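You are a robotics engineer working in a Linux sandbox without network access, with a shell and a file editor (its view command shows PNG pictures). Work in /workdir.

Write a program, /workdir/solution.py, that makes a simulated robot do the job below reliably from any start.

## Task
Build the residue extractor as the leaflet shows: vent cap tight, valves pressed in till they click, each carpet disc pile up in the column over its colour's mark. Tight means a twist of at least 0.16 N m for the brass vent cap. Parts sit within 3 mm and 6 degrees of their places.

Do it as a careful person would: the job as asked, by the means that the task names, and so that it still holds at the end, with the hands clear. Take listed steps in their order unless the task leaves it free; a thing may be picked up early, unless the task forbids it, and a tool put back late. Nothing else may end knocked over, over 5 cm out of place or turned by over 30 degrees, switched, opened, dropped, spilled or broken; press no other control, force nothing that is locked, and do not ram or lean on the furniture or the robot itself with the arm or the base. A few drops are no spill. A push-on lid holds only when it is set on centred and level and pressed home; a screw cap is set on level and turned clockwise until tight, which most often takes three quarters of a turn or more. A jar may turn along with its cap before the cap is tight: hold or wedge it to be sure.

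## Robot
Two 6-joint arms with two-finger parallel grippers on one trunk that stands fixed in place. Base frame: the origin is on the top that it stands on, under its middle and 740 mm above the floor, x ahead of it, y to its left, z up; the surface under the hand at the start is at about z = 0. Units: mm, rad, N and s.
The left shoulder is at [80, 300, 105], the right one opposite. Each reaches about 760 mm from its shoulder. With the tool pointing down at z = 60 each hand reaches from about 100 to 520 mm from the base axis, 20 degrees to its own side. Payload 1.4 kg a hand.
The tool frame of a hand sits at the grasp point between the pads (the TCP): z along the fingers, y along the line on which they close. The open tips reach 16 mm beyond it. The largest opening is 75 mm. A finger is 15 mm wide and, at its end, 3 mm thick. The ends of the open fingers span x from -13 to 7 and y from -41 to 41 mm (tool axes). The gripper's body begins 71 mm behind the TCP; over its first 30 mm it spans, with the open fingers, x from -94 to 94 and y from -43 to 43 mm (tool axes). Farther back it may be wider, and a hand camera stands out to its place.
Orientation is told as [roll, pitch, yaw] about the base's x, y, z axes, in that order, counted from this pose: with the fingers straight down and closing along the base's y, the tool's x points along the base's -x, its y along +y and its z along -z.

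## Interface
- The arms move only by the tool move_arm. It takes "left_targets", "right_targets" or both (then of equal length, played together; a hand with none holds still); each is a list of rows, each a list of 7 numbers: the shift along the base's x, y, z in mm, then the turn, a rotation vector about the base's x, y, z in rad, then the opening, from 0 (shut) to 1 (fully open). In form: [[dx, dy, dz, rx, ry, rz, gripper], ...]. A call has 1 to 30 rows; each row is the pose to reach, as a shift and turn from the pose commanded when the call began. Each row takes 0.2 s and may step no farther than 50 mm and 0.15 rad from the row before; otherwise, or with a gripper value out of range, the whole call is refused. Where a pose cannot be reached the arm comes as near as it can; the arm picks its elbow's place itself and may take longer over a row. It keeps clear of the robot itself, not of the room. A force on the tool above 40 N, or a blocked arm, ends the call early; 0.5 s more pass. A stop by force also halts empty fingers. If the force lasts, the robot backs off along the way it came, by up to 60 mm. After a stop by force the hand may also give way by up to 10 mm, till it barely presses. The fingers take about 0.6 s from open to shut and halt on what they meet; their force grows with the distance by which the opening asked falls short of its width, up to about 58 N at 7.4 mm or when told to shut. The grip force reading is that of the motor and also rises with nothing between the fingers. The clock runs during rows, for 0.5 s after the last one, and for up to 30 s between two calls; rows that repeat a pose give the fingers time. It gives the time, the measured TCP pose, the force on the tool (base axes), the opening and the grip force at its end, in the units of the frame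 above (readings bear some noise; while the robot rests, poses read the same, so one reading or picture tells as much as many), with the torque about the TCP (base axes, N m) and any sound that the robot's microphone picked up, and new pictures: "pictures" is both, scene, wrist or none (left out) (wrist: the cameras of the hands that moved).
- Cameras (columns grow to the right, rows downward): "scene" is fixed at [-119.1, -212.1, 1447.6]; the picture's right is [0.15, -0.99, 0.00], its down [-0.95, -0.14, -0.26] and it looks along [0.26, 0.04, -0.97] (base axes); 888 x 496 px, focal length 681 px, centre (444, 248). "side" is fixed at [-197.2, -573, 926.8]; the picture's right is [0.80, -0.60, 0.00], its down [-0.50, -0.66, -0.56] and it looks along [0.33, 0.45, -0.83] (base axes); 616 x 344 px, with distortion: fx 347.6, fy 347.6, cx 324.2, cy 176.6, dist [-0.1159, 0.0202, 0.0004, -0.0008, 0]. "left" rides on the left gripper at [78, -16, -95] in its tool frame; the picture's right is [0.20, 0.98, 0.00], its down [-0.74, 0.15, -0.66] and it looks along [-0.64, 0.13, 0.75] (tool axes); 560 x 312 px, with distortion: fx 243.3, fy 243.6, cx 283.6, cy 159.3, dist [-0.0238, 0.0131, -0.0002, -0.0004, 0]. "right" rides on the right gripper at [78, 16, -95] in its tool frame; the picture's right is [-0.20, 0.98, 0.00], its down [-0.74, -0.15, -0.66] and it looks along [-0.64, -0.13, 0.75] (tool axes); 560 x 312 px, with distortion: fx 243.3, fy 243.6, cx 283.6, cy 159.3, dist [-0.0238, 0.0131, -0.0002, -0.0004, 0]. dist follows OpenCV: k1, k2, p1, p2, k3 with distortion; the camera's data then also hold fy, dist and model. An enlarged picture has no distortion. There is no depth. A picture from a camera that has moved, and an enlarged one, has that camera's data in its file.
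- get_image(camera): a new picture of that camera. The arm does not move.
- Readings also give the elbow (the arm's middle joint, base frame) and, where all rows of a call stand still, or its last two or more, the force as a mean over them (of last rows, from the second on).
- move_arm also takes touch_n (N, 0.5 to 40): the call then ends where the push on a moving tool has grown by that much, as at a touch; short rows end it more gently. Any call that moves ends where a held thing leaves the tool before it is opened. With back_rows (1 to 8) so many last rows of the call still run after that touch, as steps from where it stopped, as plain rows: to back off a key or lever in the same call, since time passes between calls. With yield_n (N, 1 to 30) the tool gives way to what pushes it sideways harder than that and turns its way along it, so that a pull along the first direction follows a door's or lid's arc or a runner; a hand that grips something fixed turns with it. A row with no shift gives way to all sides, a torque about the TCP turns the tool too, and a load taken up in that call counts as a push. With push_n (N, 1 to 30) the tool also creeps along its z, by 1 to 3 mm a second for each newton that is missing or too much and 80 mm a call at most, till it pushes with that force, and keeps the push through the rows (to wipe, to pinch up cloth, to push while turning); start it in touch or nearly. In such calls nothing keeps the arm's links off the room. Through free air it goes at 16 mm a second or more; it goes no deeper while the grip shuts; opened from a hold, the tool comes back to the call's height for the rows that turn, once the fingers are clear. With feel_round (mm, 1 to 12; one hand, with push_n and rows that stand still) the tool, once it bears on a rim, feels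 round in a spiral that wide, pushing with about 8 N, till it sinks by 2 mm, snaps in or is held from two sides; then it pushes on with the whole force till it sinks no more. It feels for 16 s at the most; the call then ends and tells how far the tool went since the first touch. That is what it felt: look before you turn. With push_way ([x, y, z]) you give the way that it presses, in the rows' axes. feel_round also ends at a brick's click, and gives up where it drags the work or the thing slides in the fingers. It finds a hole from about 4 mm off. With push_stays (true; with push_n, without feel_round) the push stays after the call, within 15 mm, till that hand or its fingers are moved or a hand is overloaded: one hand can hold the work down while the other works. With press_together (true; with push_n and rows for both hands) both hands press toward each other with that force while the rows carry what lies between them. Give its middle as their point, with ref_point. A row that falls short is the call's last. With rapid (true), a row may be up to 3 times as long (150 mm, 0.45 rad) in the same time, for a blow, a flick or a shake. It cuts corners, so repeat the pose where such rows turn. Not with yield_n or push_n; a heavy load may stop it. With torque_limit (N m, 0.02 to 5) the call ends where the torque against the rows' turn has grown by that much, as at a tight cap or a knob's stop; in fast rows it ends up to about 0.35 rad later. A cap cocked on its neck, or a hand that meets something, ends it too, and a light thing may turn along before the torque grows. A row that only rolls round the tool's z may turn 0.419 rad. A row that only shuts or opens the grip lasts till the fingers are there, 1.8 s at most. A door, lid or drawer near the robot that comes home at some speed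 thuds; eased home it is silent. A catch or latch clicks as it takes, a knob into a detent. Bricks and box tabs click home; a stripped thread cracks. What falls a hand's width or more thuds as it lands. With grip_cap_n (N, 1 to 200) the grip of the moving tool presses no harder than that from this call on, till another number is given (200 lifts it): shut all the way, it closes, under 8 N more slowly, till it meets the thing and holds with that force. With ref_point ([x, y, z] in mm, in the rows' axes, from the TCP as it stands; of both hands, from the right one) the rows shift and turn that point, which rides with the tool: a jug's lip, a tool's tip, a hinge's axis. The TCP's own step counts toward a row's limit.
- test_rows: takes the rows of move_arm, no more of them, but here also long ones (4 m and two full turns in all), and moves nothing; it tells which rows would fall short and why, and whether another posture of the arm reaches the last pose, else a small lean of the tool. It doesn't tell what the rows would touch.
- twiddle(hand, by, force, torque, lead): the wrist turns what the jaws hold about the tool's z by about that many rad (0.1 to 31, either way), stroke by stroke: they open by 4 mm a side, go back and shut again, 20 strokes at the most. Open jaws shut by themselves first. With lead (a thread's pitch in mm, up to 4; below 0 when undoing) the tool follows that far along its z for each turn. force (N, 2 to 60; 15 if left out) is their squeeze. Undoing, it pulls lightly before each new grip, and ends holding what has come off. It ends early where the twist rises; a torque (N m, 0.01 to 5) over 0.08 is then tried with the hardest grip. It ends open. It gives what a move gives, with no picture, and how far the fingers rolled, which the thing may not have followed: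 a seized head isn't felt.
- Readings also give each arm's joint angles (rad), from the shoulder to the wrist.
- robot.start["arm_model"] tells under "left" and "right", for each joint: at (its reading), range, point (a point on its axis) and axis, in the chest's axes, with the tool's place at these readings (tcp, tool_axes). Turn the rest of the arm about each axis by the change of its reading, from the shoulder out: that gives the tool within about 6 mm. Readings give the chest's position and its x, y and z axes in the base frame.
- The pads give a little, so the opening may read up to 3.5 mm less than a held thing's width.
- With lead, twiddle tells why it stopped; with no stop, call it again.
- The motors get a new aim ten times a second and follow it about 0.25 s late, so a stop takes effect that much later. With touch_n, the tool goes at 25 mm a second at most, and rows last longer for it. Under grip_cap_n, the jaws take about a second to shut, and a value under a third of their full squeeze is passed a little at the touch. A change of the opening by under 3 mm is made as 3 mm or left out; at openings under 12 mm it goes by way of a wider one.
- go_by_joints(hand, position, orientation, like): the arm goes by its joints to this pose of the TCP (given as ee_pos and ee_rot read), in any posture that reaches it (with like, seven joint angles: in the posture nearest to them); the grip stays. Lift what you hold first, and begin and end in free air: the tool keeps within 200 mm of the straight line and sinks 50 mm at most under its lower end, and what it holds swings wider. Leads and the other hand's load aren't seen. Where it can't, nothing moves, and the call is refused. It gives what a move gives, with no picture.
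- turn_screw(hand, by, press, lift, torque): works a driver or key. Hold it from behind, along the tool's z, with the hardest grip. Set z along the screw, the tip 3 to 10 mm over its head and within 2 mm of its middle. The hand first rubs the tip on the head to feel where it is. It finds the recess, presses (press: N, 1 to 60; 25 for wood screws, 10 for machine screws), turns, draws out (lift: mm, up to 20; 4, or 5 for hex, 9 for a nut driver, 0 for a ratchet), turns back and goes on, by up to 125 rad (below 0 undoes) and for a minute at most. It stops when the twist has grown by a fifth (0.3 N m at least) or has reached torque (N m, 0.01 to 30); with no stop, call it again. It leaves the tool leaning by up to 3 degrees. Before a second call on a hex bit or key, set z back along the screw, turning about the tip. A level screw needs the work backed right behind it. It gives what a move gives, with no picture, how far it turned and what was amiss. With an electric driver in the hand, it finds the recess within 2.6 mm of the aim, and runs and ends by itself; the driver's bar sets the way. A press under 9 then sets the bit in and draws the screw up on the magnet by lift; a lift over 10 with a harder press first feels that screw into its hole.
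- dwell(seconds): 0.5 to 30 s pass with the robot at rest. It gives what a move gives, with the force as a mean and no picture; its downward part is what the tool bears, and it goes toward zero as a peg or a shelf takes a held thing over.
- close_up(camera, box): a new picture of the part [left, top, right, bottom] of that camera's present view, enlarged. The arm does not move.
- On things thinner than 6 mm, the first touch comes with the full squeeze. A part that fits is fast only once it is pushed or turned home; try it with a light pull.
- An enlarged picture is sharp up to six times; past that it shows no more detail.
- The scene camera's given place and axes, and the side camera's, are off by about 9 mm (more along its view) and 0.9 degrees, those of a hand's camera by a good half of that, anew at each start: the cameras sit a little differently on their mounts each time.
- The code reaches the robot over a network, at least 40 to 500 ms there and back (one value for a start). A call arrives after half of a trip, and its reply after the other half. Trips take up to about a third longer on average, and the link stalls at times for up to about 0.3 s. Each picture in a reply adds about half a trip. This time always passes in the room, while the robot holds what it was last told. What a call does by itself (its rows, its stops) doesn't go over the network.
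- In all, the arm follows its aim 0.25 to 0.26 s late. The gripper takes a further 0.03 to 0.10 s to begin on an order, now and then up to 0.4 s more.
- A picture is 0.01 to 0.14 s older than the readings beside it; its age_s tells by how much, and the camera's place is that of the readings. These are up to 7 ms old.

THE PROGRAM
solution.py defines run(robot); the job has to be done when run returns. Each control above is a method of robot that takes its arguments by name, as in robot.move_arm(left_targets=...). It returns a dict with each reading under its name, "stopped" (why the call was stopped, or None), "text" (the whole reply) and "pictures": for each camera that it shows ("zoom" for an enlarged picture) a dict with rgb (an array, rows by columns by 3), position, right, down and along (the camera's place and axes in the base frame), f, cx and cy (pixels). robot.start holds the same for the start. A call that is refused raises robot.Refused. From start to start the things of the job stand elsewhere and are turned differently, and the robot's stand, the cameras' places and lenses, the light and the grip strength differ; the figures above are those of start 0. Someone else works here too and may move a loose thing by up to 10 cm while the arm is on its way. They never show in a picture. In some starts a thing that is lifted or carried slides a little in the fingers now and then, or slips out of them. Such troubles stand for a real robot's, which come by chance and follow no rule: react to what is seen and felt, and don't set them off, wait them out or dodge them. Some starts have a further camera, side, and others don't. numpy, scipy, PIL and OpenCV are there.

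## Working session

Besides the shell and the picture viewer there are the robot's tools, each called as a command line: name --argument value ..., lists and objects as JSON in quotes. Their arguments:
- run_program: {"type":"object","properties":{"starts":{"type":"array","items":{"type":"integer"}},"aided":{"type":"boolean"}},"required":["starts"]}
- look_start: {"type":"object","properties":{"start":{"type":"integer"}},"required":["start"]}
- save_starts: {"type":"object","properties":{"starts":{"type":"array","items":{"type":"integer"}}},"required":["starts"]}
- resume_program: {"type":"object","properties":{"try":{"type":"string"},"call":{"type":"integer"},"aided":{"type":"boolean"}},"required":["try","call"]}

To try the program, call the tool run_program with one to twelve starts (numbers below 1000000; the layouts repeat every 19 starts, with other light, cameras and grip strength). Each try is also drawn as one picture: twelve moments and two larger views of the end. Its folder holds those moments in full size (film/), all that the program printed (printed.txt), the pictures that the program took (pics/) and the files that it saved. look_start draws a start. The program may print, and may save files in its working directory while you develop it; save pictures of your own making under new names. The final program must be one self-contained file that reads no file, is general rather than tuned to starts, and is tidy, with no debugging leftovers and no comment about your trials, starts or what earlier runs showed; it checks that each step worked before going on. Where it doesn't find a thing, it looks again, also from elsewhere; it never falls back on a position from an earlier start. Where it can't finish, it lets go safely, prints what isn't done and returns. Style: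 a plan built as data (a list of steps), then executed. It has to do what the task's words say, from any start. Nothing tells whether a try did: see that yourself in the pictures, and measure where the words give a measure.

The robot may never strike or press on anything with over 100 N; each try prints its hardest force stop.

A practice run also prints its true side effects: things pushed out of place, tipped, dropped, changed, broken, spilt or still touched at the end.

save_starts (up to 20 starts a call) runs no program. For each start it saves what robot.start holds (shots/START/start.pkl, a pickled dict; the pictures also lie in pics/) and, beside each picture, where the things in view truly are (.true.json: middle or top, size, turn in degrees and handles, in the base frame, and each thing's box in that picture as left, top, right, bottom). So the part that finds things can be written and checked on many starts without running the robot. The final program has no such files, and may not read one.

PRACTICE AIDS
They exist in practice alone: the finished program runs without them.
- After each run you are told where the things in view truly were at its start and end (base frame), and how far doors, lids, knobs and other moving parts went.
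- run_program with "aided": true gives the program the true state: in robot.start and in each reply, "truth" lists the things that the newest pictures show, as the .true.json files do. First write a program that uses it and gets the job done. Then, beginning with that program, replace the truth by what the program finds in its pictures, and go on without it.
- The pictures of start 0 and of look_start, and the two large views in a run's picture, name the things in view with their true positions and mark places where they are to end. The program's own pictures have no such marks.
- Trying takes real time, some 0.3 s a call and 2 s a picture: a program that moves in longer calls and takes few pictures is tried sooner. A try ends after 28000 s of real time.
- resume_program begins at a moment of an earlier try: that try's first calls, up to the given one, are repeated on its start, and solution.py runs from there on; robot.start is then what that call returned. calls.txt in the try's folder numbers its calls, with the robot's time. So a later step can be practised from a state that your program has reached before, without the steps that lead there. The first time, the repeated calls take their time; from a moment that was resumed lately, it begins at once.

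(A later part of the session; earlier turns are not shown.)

```bash
cd /workdir/src; cat p13_fit.py
```

```text
# ---------------------------------------------------------------- assembling

HOVER, NEAR = 14.0, 3.0
USUAL_PUSH, HARDEST_PUSH = 22.0, 32.0
TWIST_WANTED, FREE_TWIST = 0.22, 0.1
MOST_LEAN = {"rack": 0.035, "lid": 0.035, "valve": 0.2, "disc": 0.2}


@dataclass(frozen=True)
class Seat:
    """Where a part goes: in at a point of the part in another seat, or of the base.

    The fingers let go at one depth under that point, and the part sits within a range of depths.
    """
    kind: str
    on: "Seat"
    entry: tuple
    let_go: float
    depths: tuple
    snaps: bool = False
    pile: str = None

    def rests_on(self, other):
        return self == other or bool(self.on) and self.on.rests_on(other)


class Fitter:
    """Puts the parts into their seats and fastens them."""

    def __init__(self, scout):
        self.scout, self.cell, self.porter = scout, scout.cell, Porter(scout)
        self.filled, self.fastened, self.doubted = {}, set(), None

    def supports(self, seat):
        """The things under a seat, from the base upward."""
        return self.supports(seat.on) + [self.filled[seat.on]] if seat.on else self.cell.all_of("base")

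    def entry(self, seat, depth=0.0):
        return self.supports(seat)[-1].pose @ frame(np.subtract(seat.entry, UP * depth))

    def placing(self, seat, thing):
        """How far a part is off the middle of its seat's mouth, how much it leans, and how deep it is in."""
        local = inverse(turned_like(seat.kind, self.entry(seat), thing.pose)) @ thing.pose
        at_mouth = carry(local, UP * np.clip(-local[2, 3], 0, 12))
        return norm(at_mouth[:2]), norm(rotation_vector(local[:3, :3])), -local[2, 3]

    def sits(self, seat, thing, depths):
        aside, lean, depth = self.placing(seat, thing)
        return aside < 2.5 and lean < MOST_LEAN.get(thing.kind, 0.1) and depths[0] < depth < depths[1]

    def vacate(self, seat):
        for other in [other for other in self.filled if other.rests_on(seat)]:
            thing = self.filled.pop(other)
            self.fastened.discard(other)
            if other != seat and thing in self.cell.things:
                self.scout.forget(thing)

    def candidates(self, seat):
        """The parts that could go into a seat; one that sits badly in it comes first."""
        things = self.cell.all_of(seat.kind)
        if seat.pile:
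            names = name_piles([thing.pile for thing in things])
            things = [thing for thing, name in zip(things, names) if name == seat.pile]
        things = [thing for thing in things if thing not in self.filled.values()]
        return [thing for thing in things if thing.parent] or things

    def audit(self):
        """Looks, from the top down, whether the parts under a doubted seat still sit."""
        while self.doubted in self.filled and not self.verify(self.doubted, self.filled[self.doubted]):
            self.vacate(self.doubted)
            self.doubted = self.doubted.on
        self.doubted = None

    def install(self, seat):
        """Makes one trip toward getting a part into a seat."""
        if not self.candidates(seat):
            self.scout.complete()
        things = self.candidates(seat)
        if not things:
            raise Trouble(f"no {seat.kind} was found")
        if things[0].parent and self.verify(seat, things[0]):
            self.filled[seat] = things[0]
        if seat in self.filled or things[0] not in self.cell.things:
            return
        relay = Relay(self.cell, things, partial(self.berth_at, seat))
        trip = relay.first_trip() or self.clearing_trip(things)
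        with trip.hand.trying(trip.take.tool):
            self.porter.pick(trip)
        with trip.hand.trying(trip.put.tool):
            if trip.final:
                self.insert(trip.hand, seat, trip.put)
            else:
                self.porter.set_down(trip.hand, trip.put)

    def berth_at(self, seat, space, grips):
        """The ways to hold a part in its seat. The best have the wrist over it and its foot in sight."""
        poses = equivalents(seat.kind, self.entry(seat, seat.let_go))
        in_tank = max(0.0, carry(self.supports(seat)[0].pose, UP * TANK_RIM)[2] - self.entry(seat)[2, 3])
        prices = [[(3.0 if seat.snaps else 0.6) * max(0.0, (grip.lever / 240) ** 2 - 0.35)
                   + 3.0 * (seat.snaps and grip.lean > 1.6)] for grip in grips]
        return Berth(space, grips, poses, prices, seat.let_go + HOVER + in_tank, (5.0, 2.5), USUAL_PUSH * seat.snaps)

    def clearing_trip(self, things):
        """A trip that takes a neighbour away from parts that cannot be got at."""
        def gap(other):
            return min(other.solids.clearance(carry_balls(thing.pose, thing.shape.balls), 90)
                       for thing in things if thing is not other)

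        others = [other for other in self.cell.all_of(*HOLDS) if not other.parent and [other] != things]
        for other in sorted(others, key=gap)[:4]:
            trip = gap(other) < 90 and Relay(self.cell, [other], away=[thing.centre for thing in things]).first_trip()
            if trip:
                return trip
        for thing in things:
            self.scout.doubt(thing.centre, 40)
        raise Trouble(f"no way was found to bring a {things[0].kind} to its place")

    def watchers(self, hand, seat, stance):
        """Brings the free hand's camera to look at a seat from the side; names the cameras to use."""
        cell, helper, entry = self.cell, self.cell.other(hand), self.entry(seat)
        own = unit(hand.camera.pose[:3, 3] - entry[:3, 3])
        rim = hand.load.shape.balls[hand.load.shape.balls[:, 2] < 10, :3]
        targets = carry(entry, rim[::1 + len(rim) // 16] + UP * NEAR)
        postures = [hand.joints, solve_joints(hand.side, stance.tool)]
        if cell.face(helper, targets, lambda joints, ways: 4 * (ways @ own) ** 2, postures):
            return [hand.name, helper.name]
        return [hand.name, *cell.fixed]

    def look_at(self, names, seat, thing, margin=12.0):
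        """Fits a part and what it goes into in enlarged pictures, and returns what was seen."""
        points = np.vstack([thing.points, carry(self.entry(seat), [(16, 16, 0), (-16, -16, 0), (0, 0, -14)])])
        supports = self.supports(seat)
        return self.porter.look(names, [*supports[-2 if supports[-1].small else -1:], thing], points, margin)

    def look_afresh(self, hand, names, seat, thing, slide):
        """Looks at a part after it has touched its seat, which may have bent the arm and shifted it."""
        self.cell.filter.loosen(thing.slot, np.multiply(SLIDE, slide))
        hand.wrist.loosen()
        self.look_at(names, seat, thing, 16)
        return self.placing(seat, thing)

    def insert(self, hand, seat, stance):
        """Carries the load to its seat, steers it in under two cameras' eyes, and lets go."""
        cell, porter, thing, support = self.cell, self.porter, hand.load, self.supports(seat)[-1]
        porter.bring(hand, stance)
        names = self.watchers(hand, seat, stance)
        cell.filter.loosen(support.slot, np.multiply(support.sigmas, 0.3 if support.parent else 0))
        for name in names:
            cell.take_bearings(cell.picture(name))
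        self.check_load(hand, names, seat, stance)
        if self.placing(seat, thing)[2] < -2 * HOVER:
            porter.move_load(hand, self.entry(seat, -HOVER))
        for _ in range(4):
            self.line_up(hand, names, seat)
            if self.enter(hand, names, seat):
                break
            hand.take_aim()
            porter.move_load(hand, shifted(thing.pose, UP * (NEAR + max(2.0, self.placing(seat, thing)[2]))), free=False)
            for name in names:
                cell.take_bearings(cell.picture(name))
            self.look_afresh(hand, names, seat, thing, 1.0)
        else:
            raise Trouble(f"the {seat.kind} would not go in")
        if seat.let_go > 5 and not seat.snaps:
            porter.move_load(hand, self.entry(seat, seat.let_go), free=False)
        porter.let_go(hand, stance)
        self.leave(hand, names, seat, thing, stance)

    def leave(self, hand, names, seat, thing, stance):
        """Draws the open hand off a part in its seat and, unless it has clicked, looks whether it sits."""
        clicked, sigmas = seat in self.fastened, [0.5, 0.5, 3, 0.04, 0.04, 0.01] if thing.small else [1, 1, 3, 0.015, 0.015, 0.01]
        home = turned_like(seat.kind, self.entry(seat, seat.let_go if clicked else np.mean(seat.depths)), thing.pose)
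        thing.put(home, np.minimum(sigmas, 0.5) if clicked else sigmas, self.supports(seat)[-1])
        self.filled.pop(seat, None)
        if clicked:
            self.filled[seat] = thing
        self.porter.withdraw(hand, max(stance.rise, 25))
        if not clicked and not self.verify(seat, thing, names):
            raise Trouble(f"the {seat.kind} does not sit right")
        self.filled[seat] = thing

    def check_load(self, hand, names, seat, stance):
        """Checks that the right part is in the hand, held so that it can go in, and its seat is there."""
        thing, support = hand.load, self.supports(seat)[-1]
        seen = self.look_at(names, seat, thing, 25)
        if not {support, thing} <= seen:
            for each in self.cell.hands:
                each.wrist.loosen()
            self.cell.filter.loosen(thing.slot, np.multiply(SLIDE, 2))
            seen |= self.look_at(names, seat, thing, 50)
        if support not in seen:
            self.doubted = seat.on
            raise Trouble(f"the {support.kind} was not seen under the {seat.kind}")
        if thing not in seen:
            raise Trouble(f"the {seat.kind} has shifted in the fingers")
        if seat.pile:
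            self.scout.note_pile(self.cell.zoom(hand.name, thing.points, 40), thing)
            if thing not in self.candidates(seat):
                raise Trouble(f"the disc in the hand is not the {seat.pile} one")
        goal = turned_like(seat.kind, self.entry(seat, seat.let_go), thing.pose)
        space = Space(self.cell, hand, postures=[self.cell.parking(self.cell.other(hand))])
        if crowding(space, replace(stance, tool=goal @ inverse(thing.local), rise=seat.let_go + NEAR), -0.5) == math.inf:
            raise Trouble(f"the {seat.kind} has slid too far in the fingers")

    def shoulder_swing(self, hand):
        """The twist of the load's foot for each mm that the shoulder alone raises it."""
        twist = joint_twists(hand.side, hand.joints, hand.load.pose[:3, 3])[:, 1]
        return twist / twist[2], 1 / twist[2]

    def line_up(self, hand, names, seat):
        """Steers the load to just over its seat, from where the shoulder alone can lower it in."""
        thing, swing_up = hand.load, self.shoulder_swing(hand)[0]

        def miss():
            entry, foot = turned_like(seat.kind, self.entry(seat), thing.pose), thing.pose[:3, 3]
            return foot, twist_between(thing.pose, nudged(entry, swing_up * NEAR, entry[:3, 3]), foot)

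        tolerances = (0.35, 0.35, 1.3, 0.03, 0.03, 0.1) if thing.small else (0.35, 0.35, 1.3, 0.01, 0.01, 0.004)
        scales = (np.eye(6) - np.outer(swing_up - np.eye(6)[2], np.eye(6)[2])) / np.c_[tolerances].T
        for _ in range(6):
            hand.steer(miss, scales)
            self.look_at(names, seat, thing)
            if np.abs(scales @ miss()[1]).max() < 1.4:
                break

    def enter(self, hand, names, seat):
        """Lowers the load into the mouth of its seat, pushes it on if it has to snap in, and tells whether it is in."""
        thing = hand.load
        drop = min(seat.let_go + 1, 5.0) - self.placing(seat, thing)[2]
        goal = hand.joints - np.eye(6)[1] * drop * self.shoulder_swing(hand)[1]
        hand.glide(spaced(hand.joints, goal, 0.008), free=False)
        aside, lean, depth = self.look_afresh(hand, names, seat, thing, 0.5)
        if seat.snaps and depth > 0.3 and aside < 2.5 and lean < 0.15:
            if self.bear_down(hand, thing):
                self.fastened.add(seat)
                return True
            aside, lean, depth = self.look_afresh(hand, names, seat, thing, 1.0)
        return depth > 2.0 and aside < 2 + seat.snaps and lean < 1.2 * MOST_LEAN.get(thing.kind, 0.1)

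    def bear_down(self, hand, thing):
        """Pushes a gripped part straight down with growing force, and tells whether it clicked.
        The push ends early if the part goes down too easily or off to the side."""
        cell, start, shift, force = self.cell, hand.pose, np.zeros(3), 0.0
        foot, cell.sounds = carry(inverse(start), thing.pose[:3, 3]), ""
        give = joint_twists(hand.side, hand.joints, start[:3, 3])[:3] @ hand.bias(hand.joints, UP, foot)
        with suppress(Trouble):
            while force < HARDEST_PUSH and shift[2] > -8 - 0.8 * force and norm(shift[:2]) < 10:
                clicked, force = cell.heard_click(), force + min(3.0, 20 / norm(give))
                goal = solve_joints(hand.side, shifted(start, UP * (shift[2] - 1)))
                hand.glide([goal], hold=2, free=False, force=-UP * force, point=foot, relax=False)
                shift = carry(hand.pose, foot) - carry(start, foot)
                if clicked:
                    break
        hand.take_aim()
        return cell.heard_click()

    def press_home(self, seat):
        """Takes a fresh grip on a valve that stands in its port, and pushes till it clicks."""
        cell, porter, thing, grips = self.cell, self.porter, self.filled[seat], grips_of(seat.kind)
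        options = []
        for hand in cell.hands:
            berth = self.berth_at(seat, Space(cell, hand, [thing], postures=[cell.parking(cell.other(hand))]), grips)
            options += [(berth.stance(index).cost + grips[index].cost, hand, grips[index], berth.stance(index))
                        for index in np.argsort(berth.costs)[:12]]
        cost, hand, grip, stance = min(options, key=lambda option: option[0])
        if cost == math.inf:
            raise Trouble(f"no hand can press the {seat.kind}")
        with hand.trying(stance.tool):
            porter.reach(hand, thing, grip, stance)
            porter.pinch(hand, thing, grip, SQUEEZES[seat.kind])
            if self.bear_down(hand, thing):
                self.fastened.add(seat)
            hand.set_fingers(stance.opening)
            self.leave(hand, [hand.name], seat, thing, stance)
            if self.placing(seat, thing)[2] < seat.let_go - 0.6:
                raise Trouble(f"the {seat.kind} has not clicked")
        self.fastened.add(seat)

    def verify(self, seat, thing, names=(), depths=None):
        """Looks, if need be from other sides, whether a part sits in its seat."""
        cell, seen = self.cell, False
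        for attempt in range(3 if names else 2):
            if attempt or not names:
                hand = self.scout.visit(thing.centre, thing.sights[-3:])
                names = [hand.name] if hand else cell.fixed
                cell.filter.loosen(thing.slot, [0.5, 0.5, 2, 0.02, 0.02, 0.005])
            if thing in self.look_at(names, seat, thing, 20):
                seen = True
                if self.sits(seat, thing, depths or seat.depths):
                    return True
        if not seen and thing in cell.things:
            self.scout.forget(thing)
        return False

    def best_stroke(self, cap):
        """The hand, grip and turns of the cap (clockwise) for the longest stroke with little lean."""
        cell, best = self.cell, (-math.inf, None, None, None)
        angles = np.arange(0, -4 * np.pi, -np.pi / 24)
        spins = np.array([turn(2, angle) for angle in angles])
        for grip, hand in itertools.product(sorted(grips_of("cap"), key=lambda grip: grip.lean), cell.hands):
            penalty = 2 * grip.lean + grip.cost
            if grip.lean > 1 or 3.3 - penalty < best[0]:
                continue
            space = Space(cell, hand, [cap], postures=[cell.parking(cell.other(hand))])
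            tools = frame(cap.pose[:3, 3]) @ spins @ grip.pose
            joints, above = (solve_joints(hand.side, shifted(tools, UP * height)) for height in (0, 25))
            good = (joint_room(joints) > 0.2) & (joint_room(above) > 0.05)
            good[good] = [space.clearance(each, grip.width + 14) > 3 for each in joints[good]]
            for first in np.flatnonzero(good[:48]):
                count = min(26, int(np.argmin(np.r_[good[first:], False])))
                score = count * np.pi / 24 - penalty - posture_cost(hand, joints[first:first + count]).mean()
                if count > 4 and score > best[0]:
                    best = (score, hand, grip, spins[first:first + count])
        if not best[1]:
            raise Trouble("no hand can turn the cap")
        return best[1:]

    def screw_tight(self, seat):
        """Turns the cap stroke by stroke, till the twist has grown enough and the pads slip on it."""
        cell, porter, cap = self.cell, self.porter, self.filled[seat]
        hand, grip, spins = self.best_stroke(cap)
        start = frame(cap.pose[:3, 3]) @ spins[0]
        stance = Stance(0.0, start @ grip.pose, start, 25.0, grip.width + 14)
        porter.reach(hand, cap, grip, stance)
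        twists, turned = [], 0.0
        while not twists or twists[-1] - min(FREE_TWIST, np.median(twists[:-1] or FREE_TWIST)) < TWIST_WANTED:
            if turned > 50:
                raise Trouble("the cap does not get tight")
            porter.pinch(hand, cap, grip, 28 + 0.7 * max(0.0, turned - 25))
            twists.append(self.stroke(hand, cap, grip, spins))
            turned += len(spins) * np.pi / 24
            hand.set_fingers(stance.opening)
            cell.filter.loosen(cap.slot, [0.1, 0.1, 1.0, 0.01, 0.01, 0])
            hand.glide(solve_joints(hand.side, frame(cap.pose[:3, 3]) @ spins[::-1] @ grip.pose))
            self.look_at([hand.name], seat, cap, 25)
            porter.centre_on(hand, cap, grip, start)
        porter.withdraw(hand, stance.rise)
        if not self.verify(seat, cap, [hand.name], (9.5, 13)):
            if cap not in cell.things or not self.sits(seat, cap, seat.depths):
                self.vacate(seat)
            raise Trouble("the cap is not screwed down")
        self.fastened.add(seat)

    def stroke(self, hand, cap, grip, spins):
        """One clockwise stroke under a light push. Returns the twist (N m) toward its end."""
        path, twists = solve_joints(hand.side, frame(cap.pose[:3, 3]) @ spins @ grip.pose), []
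        for piece in np.split(path[1:], [len(path) // 2]):
            hand.glide(piece, hold=2, free=False, force=-3 * UP, relax=False)
            rates = np.linalg.solve(joint_twists(hand.side, hand.joints, cap.centre), np.r_[0, 0, 0, -UP])
            lag = hand.aim - hand.wrist.joints - np.where(rates > 0, hand.leads[1], hand.leads[0])
            twists.append(float(lag * hand.STIFFNESS @ rates) / 1000)
        hand.send([hand.rest_aim])
        return max(twists)
```

```bash
cd /workdir/src; cat p12_work.py p14_plan.py
```

```text
# ------------------------------------------------------------ handling the parts

SQUEEZES = {"rack": 45, "lid": 50, "valve": 55, "disc": 10}
IN_FINGERS = [1.2, 0.4, 1.2, 0.015, 0.05, 0.015]
SLIDE = [2.0, 0.1, 2.0, 0.005, 0.06, 0.005]


class Porter:
    """Picks parts up and sets them down, and gets the hands out of trouble."""

    def __init__(self, scout):
        self.scout, self.cell, self.source = scout, scout.cell, None

    def look(self, names, things, points, margin=12.0):
        """Fits things in enlarged pictures of some points, and returns those that were seen."""
        views = [self.cell.zoom(name, points, margin) for name in names]
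        return {thing for view in views for thing in things if self.cell.observe(view, thing)}

    def reach(self, hand, thing, grip, stance):
        """Brings the open fingers down around a part, and returns its pose as the grip takes it."""
        cell = self.cell
        cell.park(cell.other(hand))
        cell.travel(hand, solve_joints(hand.side, stance.above), stance.opening)
        if thing.parent:
            cell.take_bearings(cell.picture(hand.name))
            self.look([hand.name], [thing.parent, thing], thing.points, 25)
        else:
            self.scout.recheck(hand, thing)
        part = turned_like(thing.kind, thing.pose, stance.part)
        change = twist_between(stance.part, part, thing.centre)
        stance = replace(stance, tool=part @ grip.pose)
        if thing not in cell.things or norm(change[:3]) > 20 or norm(change[3:]) > 0.3:
            raise Trouble(f"the {thing.kind} is no longer where it was")
        if crowding(Space(cell, hand, [thing]), stance, 0.0) == math.inf or self.lowest(stance) < -0.5:
            raise Trouble(f"there is no room for the fingers at the {thing.kind}")
        hand.glide(hand.line(stance.above, stance.tool))
        return self.centre_on(hand, thing, grip, part)

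    @staticmethod
    def lowest(stance):
        balls = carry_balls(stance.tool, finger_balls(round(stance.opening)))
        return (balls[:, 2] - balls[:, 3]).min()

    def centre_on(self, hand, thing, grip, part):
        """Steers the fingers, which are around a part already, to their exact place on it."""
        def miss():
            place = hand.pose[:3, 3]
            return place, twist_between(hand.pose, turned_like(thing.kind, thing.pose, part) @ grip.pose, place)

        points = thing.points if thing.small else carry(hand.pose, [(0, 45, 25), (0, -45, 25), (0, 0, -10)])
        if thing not in self.look([hand.name], [thing], points):
            self.look([hand.name], [thing], points, 40)
        if norm(miss()[1][:3]) > 8:
            raise Trouble(f"the fingers have missed the {thing.kind}")
        hand.steer(miss, np.diag([1.2, 1.2, 1.0, 25, 25, 25]))
        return turned_like(thing.kind, thing.pose, part)

    def pinch(self, hand, thing, grip, squeeze):
        hand.set_fingers(0, squeeze)
        if not -5 < hand.opening - grip.width < 3:
            raise Trouble(f"the fingers did not close on the {thing.kind} as they should")

    def pick(self, trip):
        hand, thing, grip = trip.hand, trip.thing, trip.grip
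        part = self.reach(hand, thing, grip, trip.take)
        self.pinch(hand, thing, grip, SQUEEZES.get(thing.kind, 20))
        local, self.source = inverse(hand.pose) @ part, None if thing.parent else part
        hold, across = carry(local, UP * grip.height), local[:3, :3] @ grip.pose[:3, 1]
        centring = np.r_[0, -hold[1], 0, rotation_vector(swing(across, [0, 1, 0]))]
        thing.put(hand.pose @ nudged(local, centring, hold), IN_FINGERS, hand.wrist)
        hand.load, hand.load_width = thing, grip.width
        hand.glide(hand.line(shifted(hand.pose, UP * trip.take.rise)), hold=1)

    def bring(self, hand, stance):
        """Carries the load to above a stance, and allows for its having slid on the way."""
        self.cell.travel(hand, solve_joints(hand.side, stance.above))
        if hand.opening < hand.load_width - 6:
            raise Trouble(f"the {hand.load.kind} has slipped out of the fingers")
        self.cell.filter.loosen(hand.load.slot, SLIDE)

    def move_load(self, hand, goal, **options):
        """Moves the load in a straight line to a pose."""
        tool = turned_like(hand.load.kind, goal, hand.load.pose) @ inverse(hand.load.local)
        hand.glide(hand.line(tool, step=6.0), **options)

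    def let_go(self, hand, stance):
        hand.set_fingers(stance.opening)
        hand.load, hand.load_width = None, 0.0

    def withdraw(self, hand, rise):
        hand.glide(hand.line(shifted(hand.pose, UP * rise)), hold=2)

    def set_down(self, hand, stance):
        cell, thing = self.cell, hand.load
        self.bring(hand, stance)
        cell.take_bearings(cell.picture(hand.name))
        self.look([hand.name], [thing], thing.points)
        self.move_load(hand, shifted(stance.part, -UP), free=False)
        self.let_go(hand, stance)
        thing.put(*settled(thing))
        self.withdraw(hand, stance.rise)
        self.scout.confirm(hand.name, thing, SURE_MERIT)

    def set_aside(self, hand):
        """Puts the load back or on a free place, held as it is; failing that, lets go just over one."""
        cell, thing = self.cell, hand.load
        cell.park(cell.other(hand))
        grip, space = Grip(inverse(thing.local), hand.load_width, 0.0), Space(cell, hand)
        places = [(poses, prices) for _, poses, prices in shelves(cell, thing.kind)]
        if self.source is not None:
            places.append((equivalents(thing.kind, self.source), 0.3))
        depth = max(FINGER_TIP, (hand.load_balls[:, 2] + hand.load_balls[:, 3]).max())
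        hanging = [turn(2, yaw) @ frame(UP * depth, FINGERS_DOWN) @ thing.local for yaw in np.arange(0, 6.2, 0.524)]
        anyhow = [(shifted(np.array(hanging), spot), 0.0) for spot in free_spots(cell, thing.kind)]
        for options, height in ((places, 0), (places, 8), (places, 20), (anyhow, 3), (anyhow, 30)):
            berths = [Berth(space, [grip], shifted(poses, UP * height), prices, gaps=(6.0, 3.0))
                      for poses, prices in options]
            stances = [berth.stance(0) for berth in sorted(berths, key=lambda berth: berth.costs[0])[:20]]
            for stance in sorted((each for each in stances if each.cost < math.inf), key=lambda each: each.cost)[:6]:
                stance = stance.raised(space, hand.load_balls)
                if space.route(hand.joints, solve_joints(hand.side, stance.above), grip.width, hand.load_balls):
                    with hand.trying(stance.tool):
                        return self.set_down(hand, stance)
        raise Trouble(f"there is no place to put the {thing.kind} down")

    def back_off(self, hand):
        """Raises a hand till it and its load are clear of everything."""
        rise = Space(self.cell, hand).headroom(hand.pose, hand.opening, hand.load_balls)
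        if rise:
            hand.glide(hand.line(shifted(hand.pose, UP * rise)), free=False)

    def write_off(self, hand):
        """Notes that the load is gone, most likely to somewhere under the hand."""
        thing, hand.load, hand.load_width = hand.load, None, 0.0
        thing.put(*settled(thing))
        self.scout.forget(thing)
        self.scout.doubt(thing.centre, 80)

    def recover(self, failures=0):
        """Leaves both hands empty and parked. The more often that has failed, the less choosy it is."""
        for hand in self.cell.hands:
            hand.take_aim()
            hand.wrist.loosen()
            if hand.load:
                hand.set_fingers(0 if failures < 4 else hand.load_width + 12)
            if hand.load and (hand.grip or hand.opening < max(hand.load_width - 6, 2)):
                self.write_off(hand)
            if not hand.load and hand.grip == 0:
                hand.set_fingers(hand.opening + 12)
            if failures == 2:
                hand.glide(spaced(hand.joints, hand.joints - np.eye(6)[1] * 0.15, 0.03), free=False)
            self.back_off(hand)
        for hand in self.cell.hands:
            if hand.load:
                self.set_aside(hand)
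        for hand in self.cell.hands * 2:
            with suppress(Trouble):
                self.cell.park(hand)


def settled(thing):
    """The pose in which a part would come to rest on the table under it, and its sigmas."""
    pose, place = thing.pose, thing.centre * [1, 1, 0]
    tilt = min(RESTING_TILTS.get(thing.kind, (0,)),
               key=lambda tilt: abs(tilt - math.degrees(angle_between(pose[:3, 2], UP))))
    x, y, _ = pose[:3, 2 if tilt % 180 else 0]
    return shifted(resting(thing.kind, tilt, math.atan2(y, x)), place), [3, 3, 0.25, 0.015, 0.015, 0.08]
# ------------------------------------------------------------------- the job

MOST_TROUBLES, MOST_TRIES = 40, 12


@dataclass(frozen=True)
class Step:
    """A skill of the fitter, to be used on a seat till it is filled or, for fastening, fast."""
    title: str
    skill: object
    seat: Seat

    def is_done(self, fitter):
        return self.seat in (fitter.filled if self.skill is Fitter.install else fitter.fastened)


def make_plan(marks):
    """The leaflet's steps in their order, for the colours that are marked at the stations."""
    cap = Seat("cap", None, STUB, 9, (5, 13))
    rack = Seat("rack", None, (0, 0, TANK_RIM), TANK_RIM - DECK + 1, (70, 74.5))
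    vials = [Seat("vial", rack, (x, 0, RACK_RIM), 15, (19, 24)) for x in STATIONS]
    lid = Seat("lid", None, (0, 0, TANK_RIM), LID_LIP + 1, (5, 10))
    valves = [Seat("valve", lid, (x, 0, PORT_TOP), VALVE_SPIGOT, (1.5, 13), snaps=True) for x in STATIONS]
    columns = [Seat("column", valve, (0, 0, VALVE_TOP), 13, (11.5, 16.5)) for valve in valves]
    discs = [Seat("disc", column, (0, 0, CUP_RIM), 3.5, (6.5, 11.5), pile=mark) for column, mark in zip(columns, marks)]
    plan = [Step("set the vent cap on", Fitter.install, cap), Step("screw the vent cap tight", Fitter.screw_tight, cap),
            Step("put the rack into the tank", Fitter.install, rack)]
    plan += [Step(f"put vial {n} into the rack", Fitter.install, vial) for n, vial in enumerate(vials, 1)]
    plan += [Step("put the lid on", Fitter.install, lid)]
    for n, valve in enumerate(valves, 1):
        plan += [Step(f"set valve {n} into its port", Fitter.install, valve),
                 Step(f"press valve {n} in till it clicks", Fitter.press_home, valve)]
    plan += [Step(f"put column {n} into its valve", Fitter.install, column) for n, column in enumerate(columns, 1)]
    return plan + [Step(f"put the {disc.pile} disc into its column", Fitter.install, disc) for disc in discs]


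class Job:
    """Works through the plan, and after any trouble tidies up, looks again and goes on."""

    def __init__(self, robot):
        self.cell = Cell(robot)
        self.scout = Scout(self.cell)
        self.fitter = Fitter(self.scout)
        self.plan, self.tries, self.troubles, self.untidy = [], {}, 0, 0

    def open_steps(self):
        return [step for step in self.plan if not step.is_done(self.fitter)]

    def advance(self):
        """Does the next thing that is due, and tells whether there is any sense in going on."""
        if self.untidy:
            self.fitter.porter.recover(self.untidy - 1)
            self.untidy = 0
        if not self.plan:
            self.scout.survey()
            self.plan = make_plan(self.scout.read_marks())
        self.fitter.audit()
        if self.scout.unsettled:
            self.scout.complete()
        step = next(iter(self.open_steps()), None)
        self.tries[step] = self.tries.get(step, 0) + 1
        if step is None or self.tries[step] > MOST_TRIES:
            return False
        step.skill(self.fitter, step.seat)
        return True

    def work(self):
        while self.troubles < MOST_TROUBLES:
            try:
                if not self.advance():
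                    break
            except Trouble as trouble:
                print("Trouble:", trouble)
                self.troubles, self.untidy = self.troubles + 1, self.untidy + 1

    def finish(self):
        """Empties the hands, parks the arms and says what is left undone."""
        for failures in range(5):
            with suppress(Trouble):
                self.fitter.porter.recover(failures)
                break
        left = [step.title for step in self.open_steps()] if self.plan else ["the whole job"]
        print("Not done: " + "; ".join(left) if left else "The extractor is built.")


def run(robot):
    job = Job(robot)
    try:
        job.work()
    finally:
        job.finish()
```

```bash
cd /workdir/src; cat p9_cell.py p8_planner.py
```

```text
# -------------------------------------------------------------- the work cell

LEAST_MERIT = {"vial": 0.33, "base": 0.36, "plate": 0.36, "strip": 0.45, "lid": 0.35}
DOUBT = np.array([4.0, 4.0, 4.0, 0.04, 0.04, 0.04])


class Thing(Node):
    """A part or a fixture on the table, and the directions from which it has been seen."""

    def __init__(self, estimator, kind, pose, sigmas):
        self.kind, self.sights, self.misses, self.pile = kind, [], 0, None
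        super().__init__(estimator, pose, sigmas, None, self.shape.middle)

    @property
    def shape(self):
        return SHAPES[self.kind]

    @property
    def solids(self):
        return self.shape.solids.moved(self.pose)

    @property
    def points(self):
        return carry(self.pose, self.shape.balls[:, :3])

    @property
    def small(self):
        return self.kind in RESTING_TILTS

    @property
    def held(self):
        return isinstance(self.parent, Wrist)

    @property
    def confirmed(self):
        """Whether it was put where it is, or has been seen from two sides, once from near by."""
        return bool(self.parent) or any(angle_between(a, b) > 0.3 and min(norm(a), norm(b)) < 560
                                        for a, b in itertools.combinations(self.sights, 2))


class Cell:
    """The robot, its cameras and what is known of the things around it."""

    def __init__(self, robot):
        self.robot, self.filter, self.room, self.sounds = robot, Filter(), Room(), ""
        self.things = [Thing(self.filter, "foot", frame(arm_root(side) * [1, 1, 0]), [0.6] * 3 + [0.003] * 3)
                       for side in SIDES.values()]
        self.hands = [Hand(self, name) for name in SIDES]
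        self.lenses = {hand.name: hand.lens for hand in self.hands}
        self.fixed = [name for name in ("scene", "side") if name in robot.start["pictures"]]
        for name in self.fixed:
            picture = robot.start["pictures"][name]
            self.lenses[name] = View(picture, Node(self.filter, camera_pose(picture), [7, 7, 10] + [0.012] * 3))
        for lens in self.lenses.values():
            lens.camera.white = table_white(lens, self.blockers(lens))
        for hand in self.hands:
            balls = np.vstack([arm_balls(hand.side, hand.joints, hand.opening), np.r_[arm_root(hand.side), 200]])
            self.room.widen(balls, balls[:, 3])
            hand.take_aim()

    def other(self, hand):
        return self.hands[1 - self.hands.index(hand)]

    def all_of(self, *kinds):
        return [thing for thing in self.things if thing.kind in kinds]

    def call(self, name, **arguments):
        try:
            reply = getattr(self.robot, name)(**arguments)
        except self.robot.Refused as refusal:
            raise Trouble(f"{name} was refused: {refusal}") from None
        self.sounds += "".join(line for line in reply["text"].splitlines() if line.startswith("heard"))
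        for hand in self.hands:
            if hand.name + "_ee_pos" in reply:
                hand.read(reply)
        return reply

    def heard_click(self):
        return bool(re.search("snap|click", self.sounds))

    def picture(self, name, box=None):
        if box is None:
            return View(self.call("get_image", camera=name)["pictures"][name], self.lenses[name].camera)
        reply = self.call("close_up", camera=name, box=[float(edge) for edge in box])
        return View(reply["pictures"]["zoom"], self.lenses[name].camera)

    def zoom(self, name, points, margin=0.0):
        """A picture enlarged to hold the points and a margin (mm) around them."""
        lens = self.lenses[name]
        pixels = np.clip(lens.project(points)[0], 0, lens.size)
        pad = margin * lens.scale(np.mean(points, 0))
        share = np.clip(((np.ptp(pixels, axis=0) + 2 * pad) / lens.size).max(), 0.18, 1)
        half = lens.size * share / 2
        middle = np.clip((pixels.min(0) + pixels.max(0)) / 2, half, lens.size - half)
        box = np.clip(np.r_[middle - half, middle + half], 0, np.tile(lens.size, 2))
        return self.picture(name, box if share < 0.85 else None)

    def blockers(self, view, but=(), slack=0.0):
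        """The solids that may stand between a camera and some things."""
        groups = [STAND.pick(STAND.heights(view.eye[None]).max(0)[:, 0] > 100).grown(slack / 2)]
        groups += [thing.solids.grown(0.3) for thing in self.things if thing not in but]
        for hand in self.hands:
            if hand.camera is view.camera:
                groups += [hand.fingers, ball_solids(link_balls(joint_frames(hand.side, hand.joints))[:9])]
            else:
                groups.append(hand.solids.grown(slack))
        return Solids.join(groups)

    def share_in_sight(self, view, thing):
        """How much of a thing's outline a view has in sight."""
        whole = Trace(view, thing.shape, thing.pose, NOTHING, 2.0, 100, cropped=False)
        seen = view.inside(whole.pixels) & ~self.blockers(view, [thing]).hide(whole.points, view.eye)
        return seen.sum() / max(len(whole), 20)

    def fit(self, view, thing, doubt=0.0):
        prior = self.filter.relation(thing, view.camera, thing.centre)[1] + np.diag(np.square(doubt * DOUBT))
        return fit_shape(view, thing.shape, thing.pose, prior, self.blockers(view, [thing]))

    def convinces(self, view, thing, fit, least):
        if fit.merit < max(least, LEAST_MERIT.get(thing.kind, 0.4)) or fit.surprise > 45:
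            return False
        if thing.kind == "disc":
            return fit.count >= 15 and all(colour_checks(view, thing.shape, fit.pose, self.blockers(view, [thing])))
        return fit.count >= 25

    def overrules(self, view, thing, wide, near):
        """Whether a wider search has found a thing clearly better, and elsewhere in the picture."""
        if wide.merit < max(near.merit + (0.15 if near.merit > 0.5 else 0.07), 0.44):
            return False
        blockers = self.blockers(view, [thing])
        if thing.kind in COLOURFUL and not all(colour_checks(view, thing.shape, wide.pose, blockers)):
            return False
        return ((thing.small or wide.weakest > 0.35 and wide.count >= 60)
                and Trace(view, thing.shape, wide.pose, blockers).offset(near.pose @ inverse(wide.pose)) > 0.7)

    def observe(self, view, thing, least=0.0):
        """Fits a thing in a view. A convincing fit goes into the filter, and its merit is returned.
        If a wider search overrules it, the filter was too sure of itself."""
        near, wide = self.fit(view, thing), self.fit(view, thing, 1.0)
        fit = wide if self.overrules(view, thing, wide, near) else near
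        if not self.convinces(view, thing, fit, least):
            return 0.0
        if fit is wide:
            self.filter.loosen(thing.slot, np.minimum(thing.sigmas, DOUBT))
            if view.camera.parent:
                view.camera.parent.loosen()
        self.filter.absorb(thing, view.camera, thing.shape, fit)
        thing.sights = thing.sights[-12:] + [view.eye - thing.centre]
        return fit.merit

    def take_bearings(self, view):
        """Corrects a camera by the large things in its view: all at once, then the clearest first."""
        shares = {thing: self.share_in_sight(view, thing) for thing in self.things
                  if not thing.small and not thing.held}
        order = sorted((thing for thing in shares if shares[thing] > 0.3),
                       key=lambda thing: (thing.kind in ("foot", "strip", "leaflet"), -shares[thing]))
        if len(order) > 1:
            group, anchor = Group(order), order[0]
            prior = self.filter.relation(anchor, view.camera, carry(anchor.pose, group.middle))[1]
            if np.trace(prior[:3, :3]) > 16:
                fit = fit_shape(view, group, anchor.pose, 1.5 * prior, self.blockers(view, order), 5)
                if fit.merit > 0.25 and fit.count > 50:
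                    self.filter.absorb(anchor, view.camera, group, fit, 3.0)
        return [thing for thing in order if self.observe(view, thing)]

    def find_fingers(self, hand, view):
        """Corrects the mount of a hand's camera by where it sees the fingers."""
        shape = finger_shape(round(hand.opening, 1))
        prior = self.filter.relation(hand.wrist, hand.camera, carry(hand.pose, shape.middle))[1]
        fit = fit_shape(view, shape, hand.pose, prior, NOTHING)
        if fit.support > 0.6:
            self.filter.absorb(hand.wrist, hand.camera, shape, fit)

    def travel(self, hand, goal, opening=None, ceiling=0.0):
        """Takes the arm through free air to the given joint angles."""
        width = hand.opening if hand.load else max(hand.opening, opening or 0)
        way = Space(self, hand, ceiling=ceiling).route(hand.joints, goal, width, hand.load_balls)
        if way is None:
            raise Trouble(f"no free path for the {hand.name} arm")
        hand.take_aim()
        if opening is not None:
            hand.grip = opening
        path = [hand.joints]
        for joints in way:
            path += list(spaced(path[-1], joints, 0.11))
            path.insert(-1, joints + 0.25 * (path[-2] - joints))
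        hand.glide(path[1:] or [goal])

    def parking(self, hand, swivel=PARKED):
        """The folded posture that is turned outward as far as asked, or as the walls allow."""
        for angle in np.arange(swivel, -0.6, -0.1):
            joints = np.r_[hand.side * angle, FOLDED[1:]]
            if self.room.clearance(arm_balls(hand.side, joints, FULL_OPENING)) > 25:
                break
        return joints

    def park(self, hand, swivel=PARKED):
        goal = self.parking(hand, swivel)
        if np.abs(hand.joints - goal).max() > 0.11:
            self.travel(hand, goal, ceiling=PARTS_HEIGHT)

    def face(self, hand, targets, preference=from_above, postures=()):
        """Takes a hand to where its camera sees most of some points, and tells whether it could."""
        space, point = Space(self, hand, ceiling=PARTS_HEIGHT, postures=postures), targets.mean(0)
        screens = Solids.join([STAND, self.other(hand).solids] + [
            thing.solids for thing in self.things if not thing.small or norm(thing.centre[:2] - point[:2]) > 25])
        joints, eyes, costs = vantages(hand, point)
        costs = costs + preference(joints, (eyes - point) / norm(eyes - point, axis=1, keepdims=True))
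        found = []
        for index in np.argsort(costs)[:400]:
            if costs[index] == math.inf or len(found) > 2 and costs[index] > sorted(found)[2][0]:
                break
            hidden = screens.hide(targets + unit(eyes[index] - point) * 3, eyes[index]).mean()
            if hidden < 0.7 and space.clearance(joints[index], FULL_OPENING) > 20:
                found.append((costs[index] + 3 * hidden, index))
        for _, index in sorted(found)[:3]:
            if Space(self, hand, ceiling=PARTS_HEIGHT).route(hand.joints, joints[index], FULL_OPENING):
                with hand.trying(tool_pose(hand.side, joints[index])):
                    self.travel(hand, joints[index], FULL_OPENING, PARTS_HEIGHT)
                return True
        return False
# ---------------------------------------------------------------- planning

class Room:
    """A convex outline on the table, within which there is known to be no wall."""

    def __init__(self):
        self.corners, self.walls = np.zeros((0, 2)), None

    def widen(self, places, radius=0.0):
        ways = np.array([(math.cos(angle), math.sin(angle)) for angle in np.arange(16) * np.pi / 8])
        rims = np.asarray(places)[:, None, :2] + np.reshape(radius, (-1, 1, 1)) * ways
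        hull = ConvexHull(np.vstack([self.corners, *rims]))
        self.corners, self.walls = hull.points[hull.vertices], hull.equations

    def clearance(self, balls):
        return 25.0 - (balls[:, :2] @ self.walls[:, :2].T + self.walls[:, 2] + balls[:, 3:]).max()


class Space:
    """What one arm has to keep clear of, with the other arm as it stands or in given postures."""

    def __init__(self, cell, hand, without=(), ceiling=0.0, postures=()):
        self.hand, self.side, self.ground, self.room = hand, hand.side, ceiling, cell.room
        self.solids = Solids.join([STAND] + [thing.solids for thing in cell.things
                                             if thing not in without and thing is not hand.load])
        other = cell.other(hand)
        self.other = np.vstack([arm_balls(other.side, joints, other.opening) for joints in postures or [other.joints]])

    def gaps(self, joints, opening, load=None, limit=25.0, floor=True):
        """How far the arm is from things, the floor, the robot's body, the other arm and the walls.
        A load is given as balls in the tool frame."""
        frames = joint_frames(self.side, joints)
        fingers = carry_balls(frames[-1], finger_balls(round(opening)))
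        palm, links = carry_balls(frames[-1], palm_balls(self.side)), link_balls(frames)
        groups = [fingers, palm, links[5:]] + ([] if load is None else [carry_balls(frames[-1], load)])
        things, balls = limit, np.vstack(groups)
        for group in groups:
            things = self.solids.clearance(group, things)
        low = balls if floor else np.vstack([palm, links[5:]])
        hand = np.vstack([fingers[::3] + [0, 0, 0, 6], palm])
        body = 7 + min(ball_gap(hand, np.vstack([KEEP_OUT, links[:6], self.other[:3]])), ball_gap(links[5:], KEEP_OUT))
        other = ball_gap(np.vstack([hand, links[4:]]), self.other[3:]) - 22
        return np.minimum(limit, [things, (low[:, 2] - low[:, 3]).min() - self.ground, body, other,
                                  self.room.clearance(balls)])

    def clearance(self, joints, opening, load=None, limit=25.0, floor=True):
        return self.gaps(joints, opening, load, limit, floor).min() if joint_room(joints) > 0 else -math.inf

    def headroom(self, tool, opening, load=None, least=0.0):
        """The height, from the least on, to which the tool should rise straight to be well clear."""
        best, most = least, -math.inf
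        for rise in least + np.arange(0, 101, 10):
            joints = solve_joints(self.side, shifted(tool, UP * rise))
            if self.hand.room(joints) < 0.04:
                break
            gaps = self.gaps(joints, opening, load, 12.0)
            if gaps[2:].min() < 0.8 and rise > least or gaps[0] < min(most, 0.8) - 1:
                break
            if gaps[:2].min() > most + 1:
                best, most = rise, gaps[:2].min()
        return best

    def route(self, start, goal, opening, load=None):
        """Joint waypoints from start to goal, well clear of everything, or None."""
        if joint_room(goal) < 0:
            return None
        ends = [(tool_pose(self.side, joints)[:3, 3], self.gaps(joints, opening, load)) for joints in (start, goal)]
        tightest = min(0.0, joint_room(start))

        @lru_cache(maxsize=None)
        def is_clear(a, b, margin):
            for joints in spaced(a, b, (0.03, 0.035, 0.04, 0.06, 0.08, 0.15)):
                place = tool_pose(self.side, joints)[:3, 3]
                needs = np.min([gaps - 1.5 + 0.15 * norm(place - end) for end, gaps in ends], axis=0)
                if (joint_room(joints) < tightest
                        or (self.gaps(joints, opening, load, margin) < np.minimum(needs, margin)).any()):
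                    return False
            return True

        def raised(joints):
            yield joints
            for lift in (0.12, 0.25, 0.45, 0.7):
                yield joints - np.eye(6)[1] * lift
                yield np.clip(joints + lift * np.array([0, -1.2, 0.5, 0.2, 0, 0]), JOINT_LOW + 0.1, JOINT_HIGH - 0.1)

        routes = [[start, a, b, goal] for a in raised(start) for b in raised(goal)]
        routes += [[start, a, np.r_[a[0], FOLDED[1:]], np.r_[b[0], FOLDED[1:]], b, goal]
                   for _, a, b, _ in routes]
        routes.sort(key=lambda way: norm(np.diff(way, axis=0) * [1, 1, 1, 0.6, 0.6, 0.4], axis=1).sum())
        for margin in (24.0, 10.0):
            for way in routes:
                legs = [(tuple(a), tuple(b)) for a, b in zip(way, way[1:]) if norm(b - a) > 1e-6]
                if all(is_clear(a, b, margin) for a, b in sorted(legs, key=lambda leg: math.dist(*leg))):
                    return [np.array(b) for _, b in legs]
        return None


FOLDED = np.array([0.0, -0.55, 2.15, 0.9, 0.0, 0.0])
PARKED, PARTS_HEIGHT = 0.6, 75.0


def posture_cost(hand, joints):
    room = hand.room(joints)
    cost = (8 * np.maximum(0, 0.3 - room) ** 2 + 0.25 * joints[..., 4] ** 2 + 0.06 * joints[..., 5] ** 2
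            + 2 * np.maximum(0, 0.9 - joints[..., 2]) ** 2)
    return np.where(room > 0.06, cost, math.inf)


VIEWPOINTS = np.array([
    turn(2, bearing) @ turn(1, math.radians(dip)) @ turn(0, roll) @ frame((-distance, 0, 0))
    @ frame(axes=[[0, 0, 1], [-1, 0, 0], [0, -1, 0]]) @ turn(0, -0.22)
    for bearing in np.arange(0, 6.28, 0.35) for dip in (23, 35, 48, 61, 74, 87)
    for roll in np.arange(0, 6.28, 0.524) for distance in (250, 320, 400, 500)])


def vantages(hand, point):
    """Joint angles from which a hand's camera sees a point past the fingers, its places, and costs."""
    tools = shifted(VIEWPOINTS, point) @ inverse(hand.camera.local)
    joints, sights = solve_joints(hand.side, tools), VIEWPOINTS[:, :3, 3]
    costs = (posture_cost(hand, joints) + hand.wariness(tools) + 0.15 * np.abs(joints - hand.joints).max(1)
             + norm(sights, axis=1) / 400)
    costs[tools[:, 2, 3] < PARTS_HEIGHT + 40] = math.inf
    return joints, point + sights, np.nan_to_num(costs, nan=math.inf, posinf=math.inf)


def from_above(joints, ways):
    """A preference for vantages that look down steeply."""
    return 4 * np.maximum(0, 0.86 - ways[:, 2])
```

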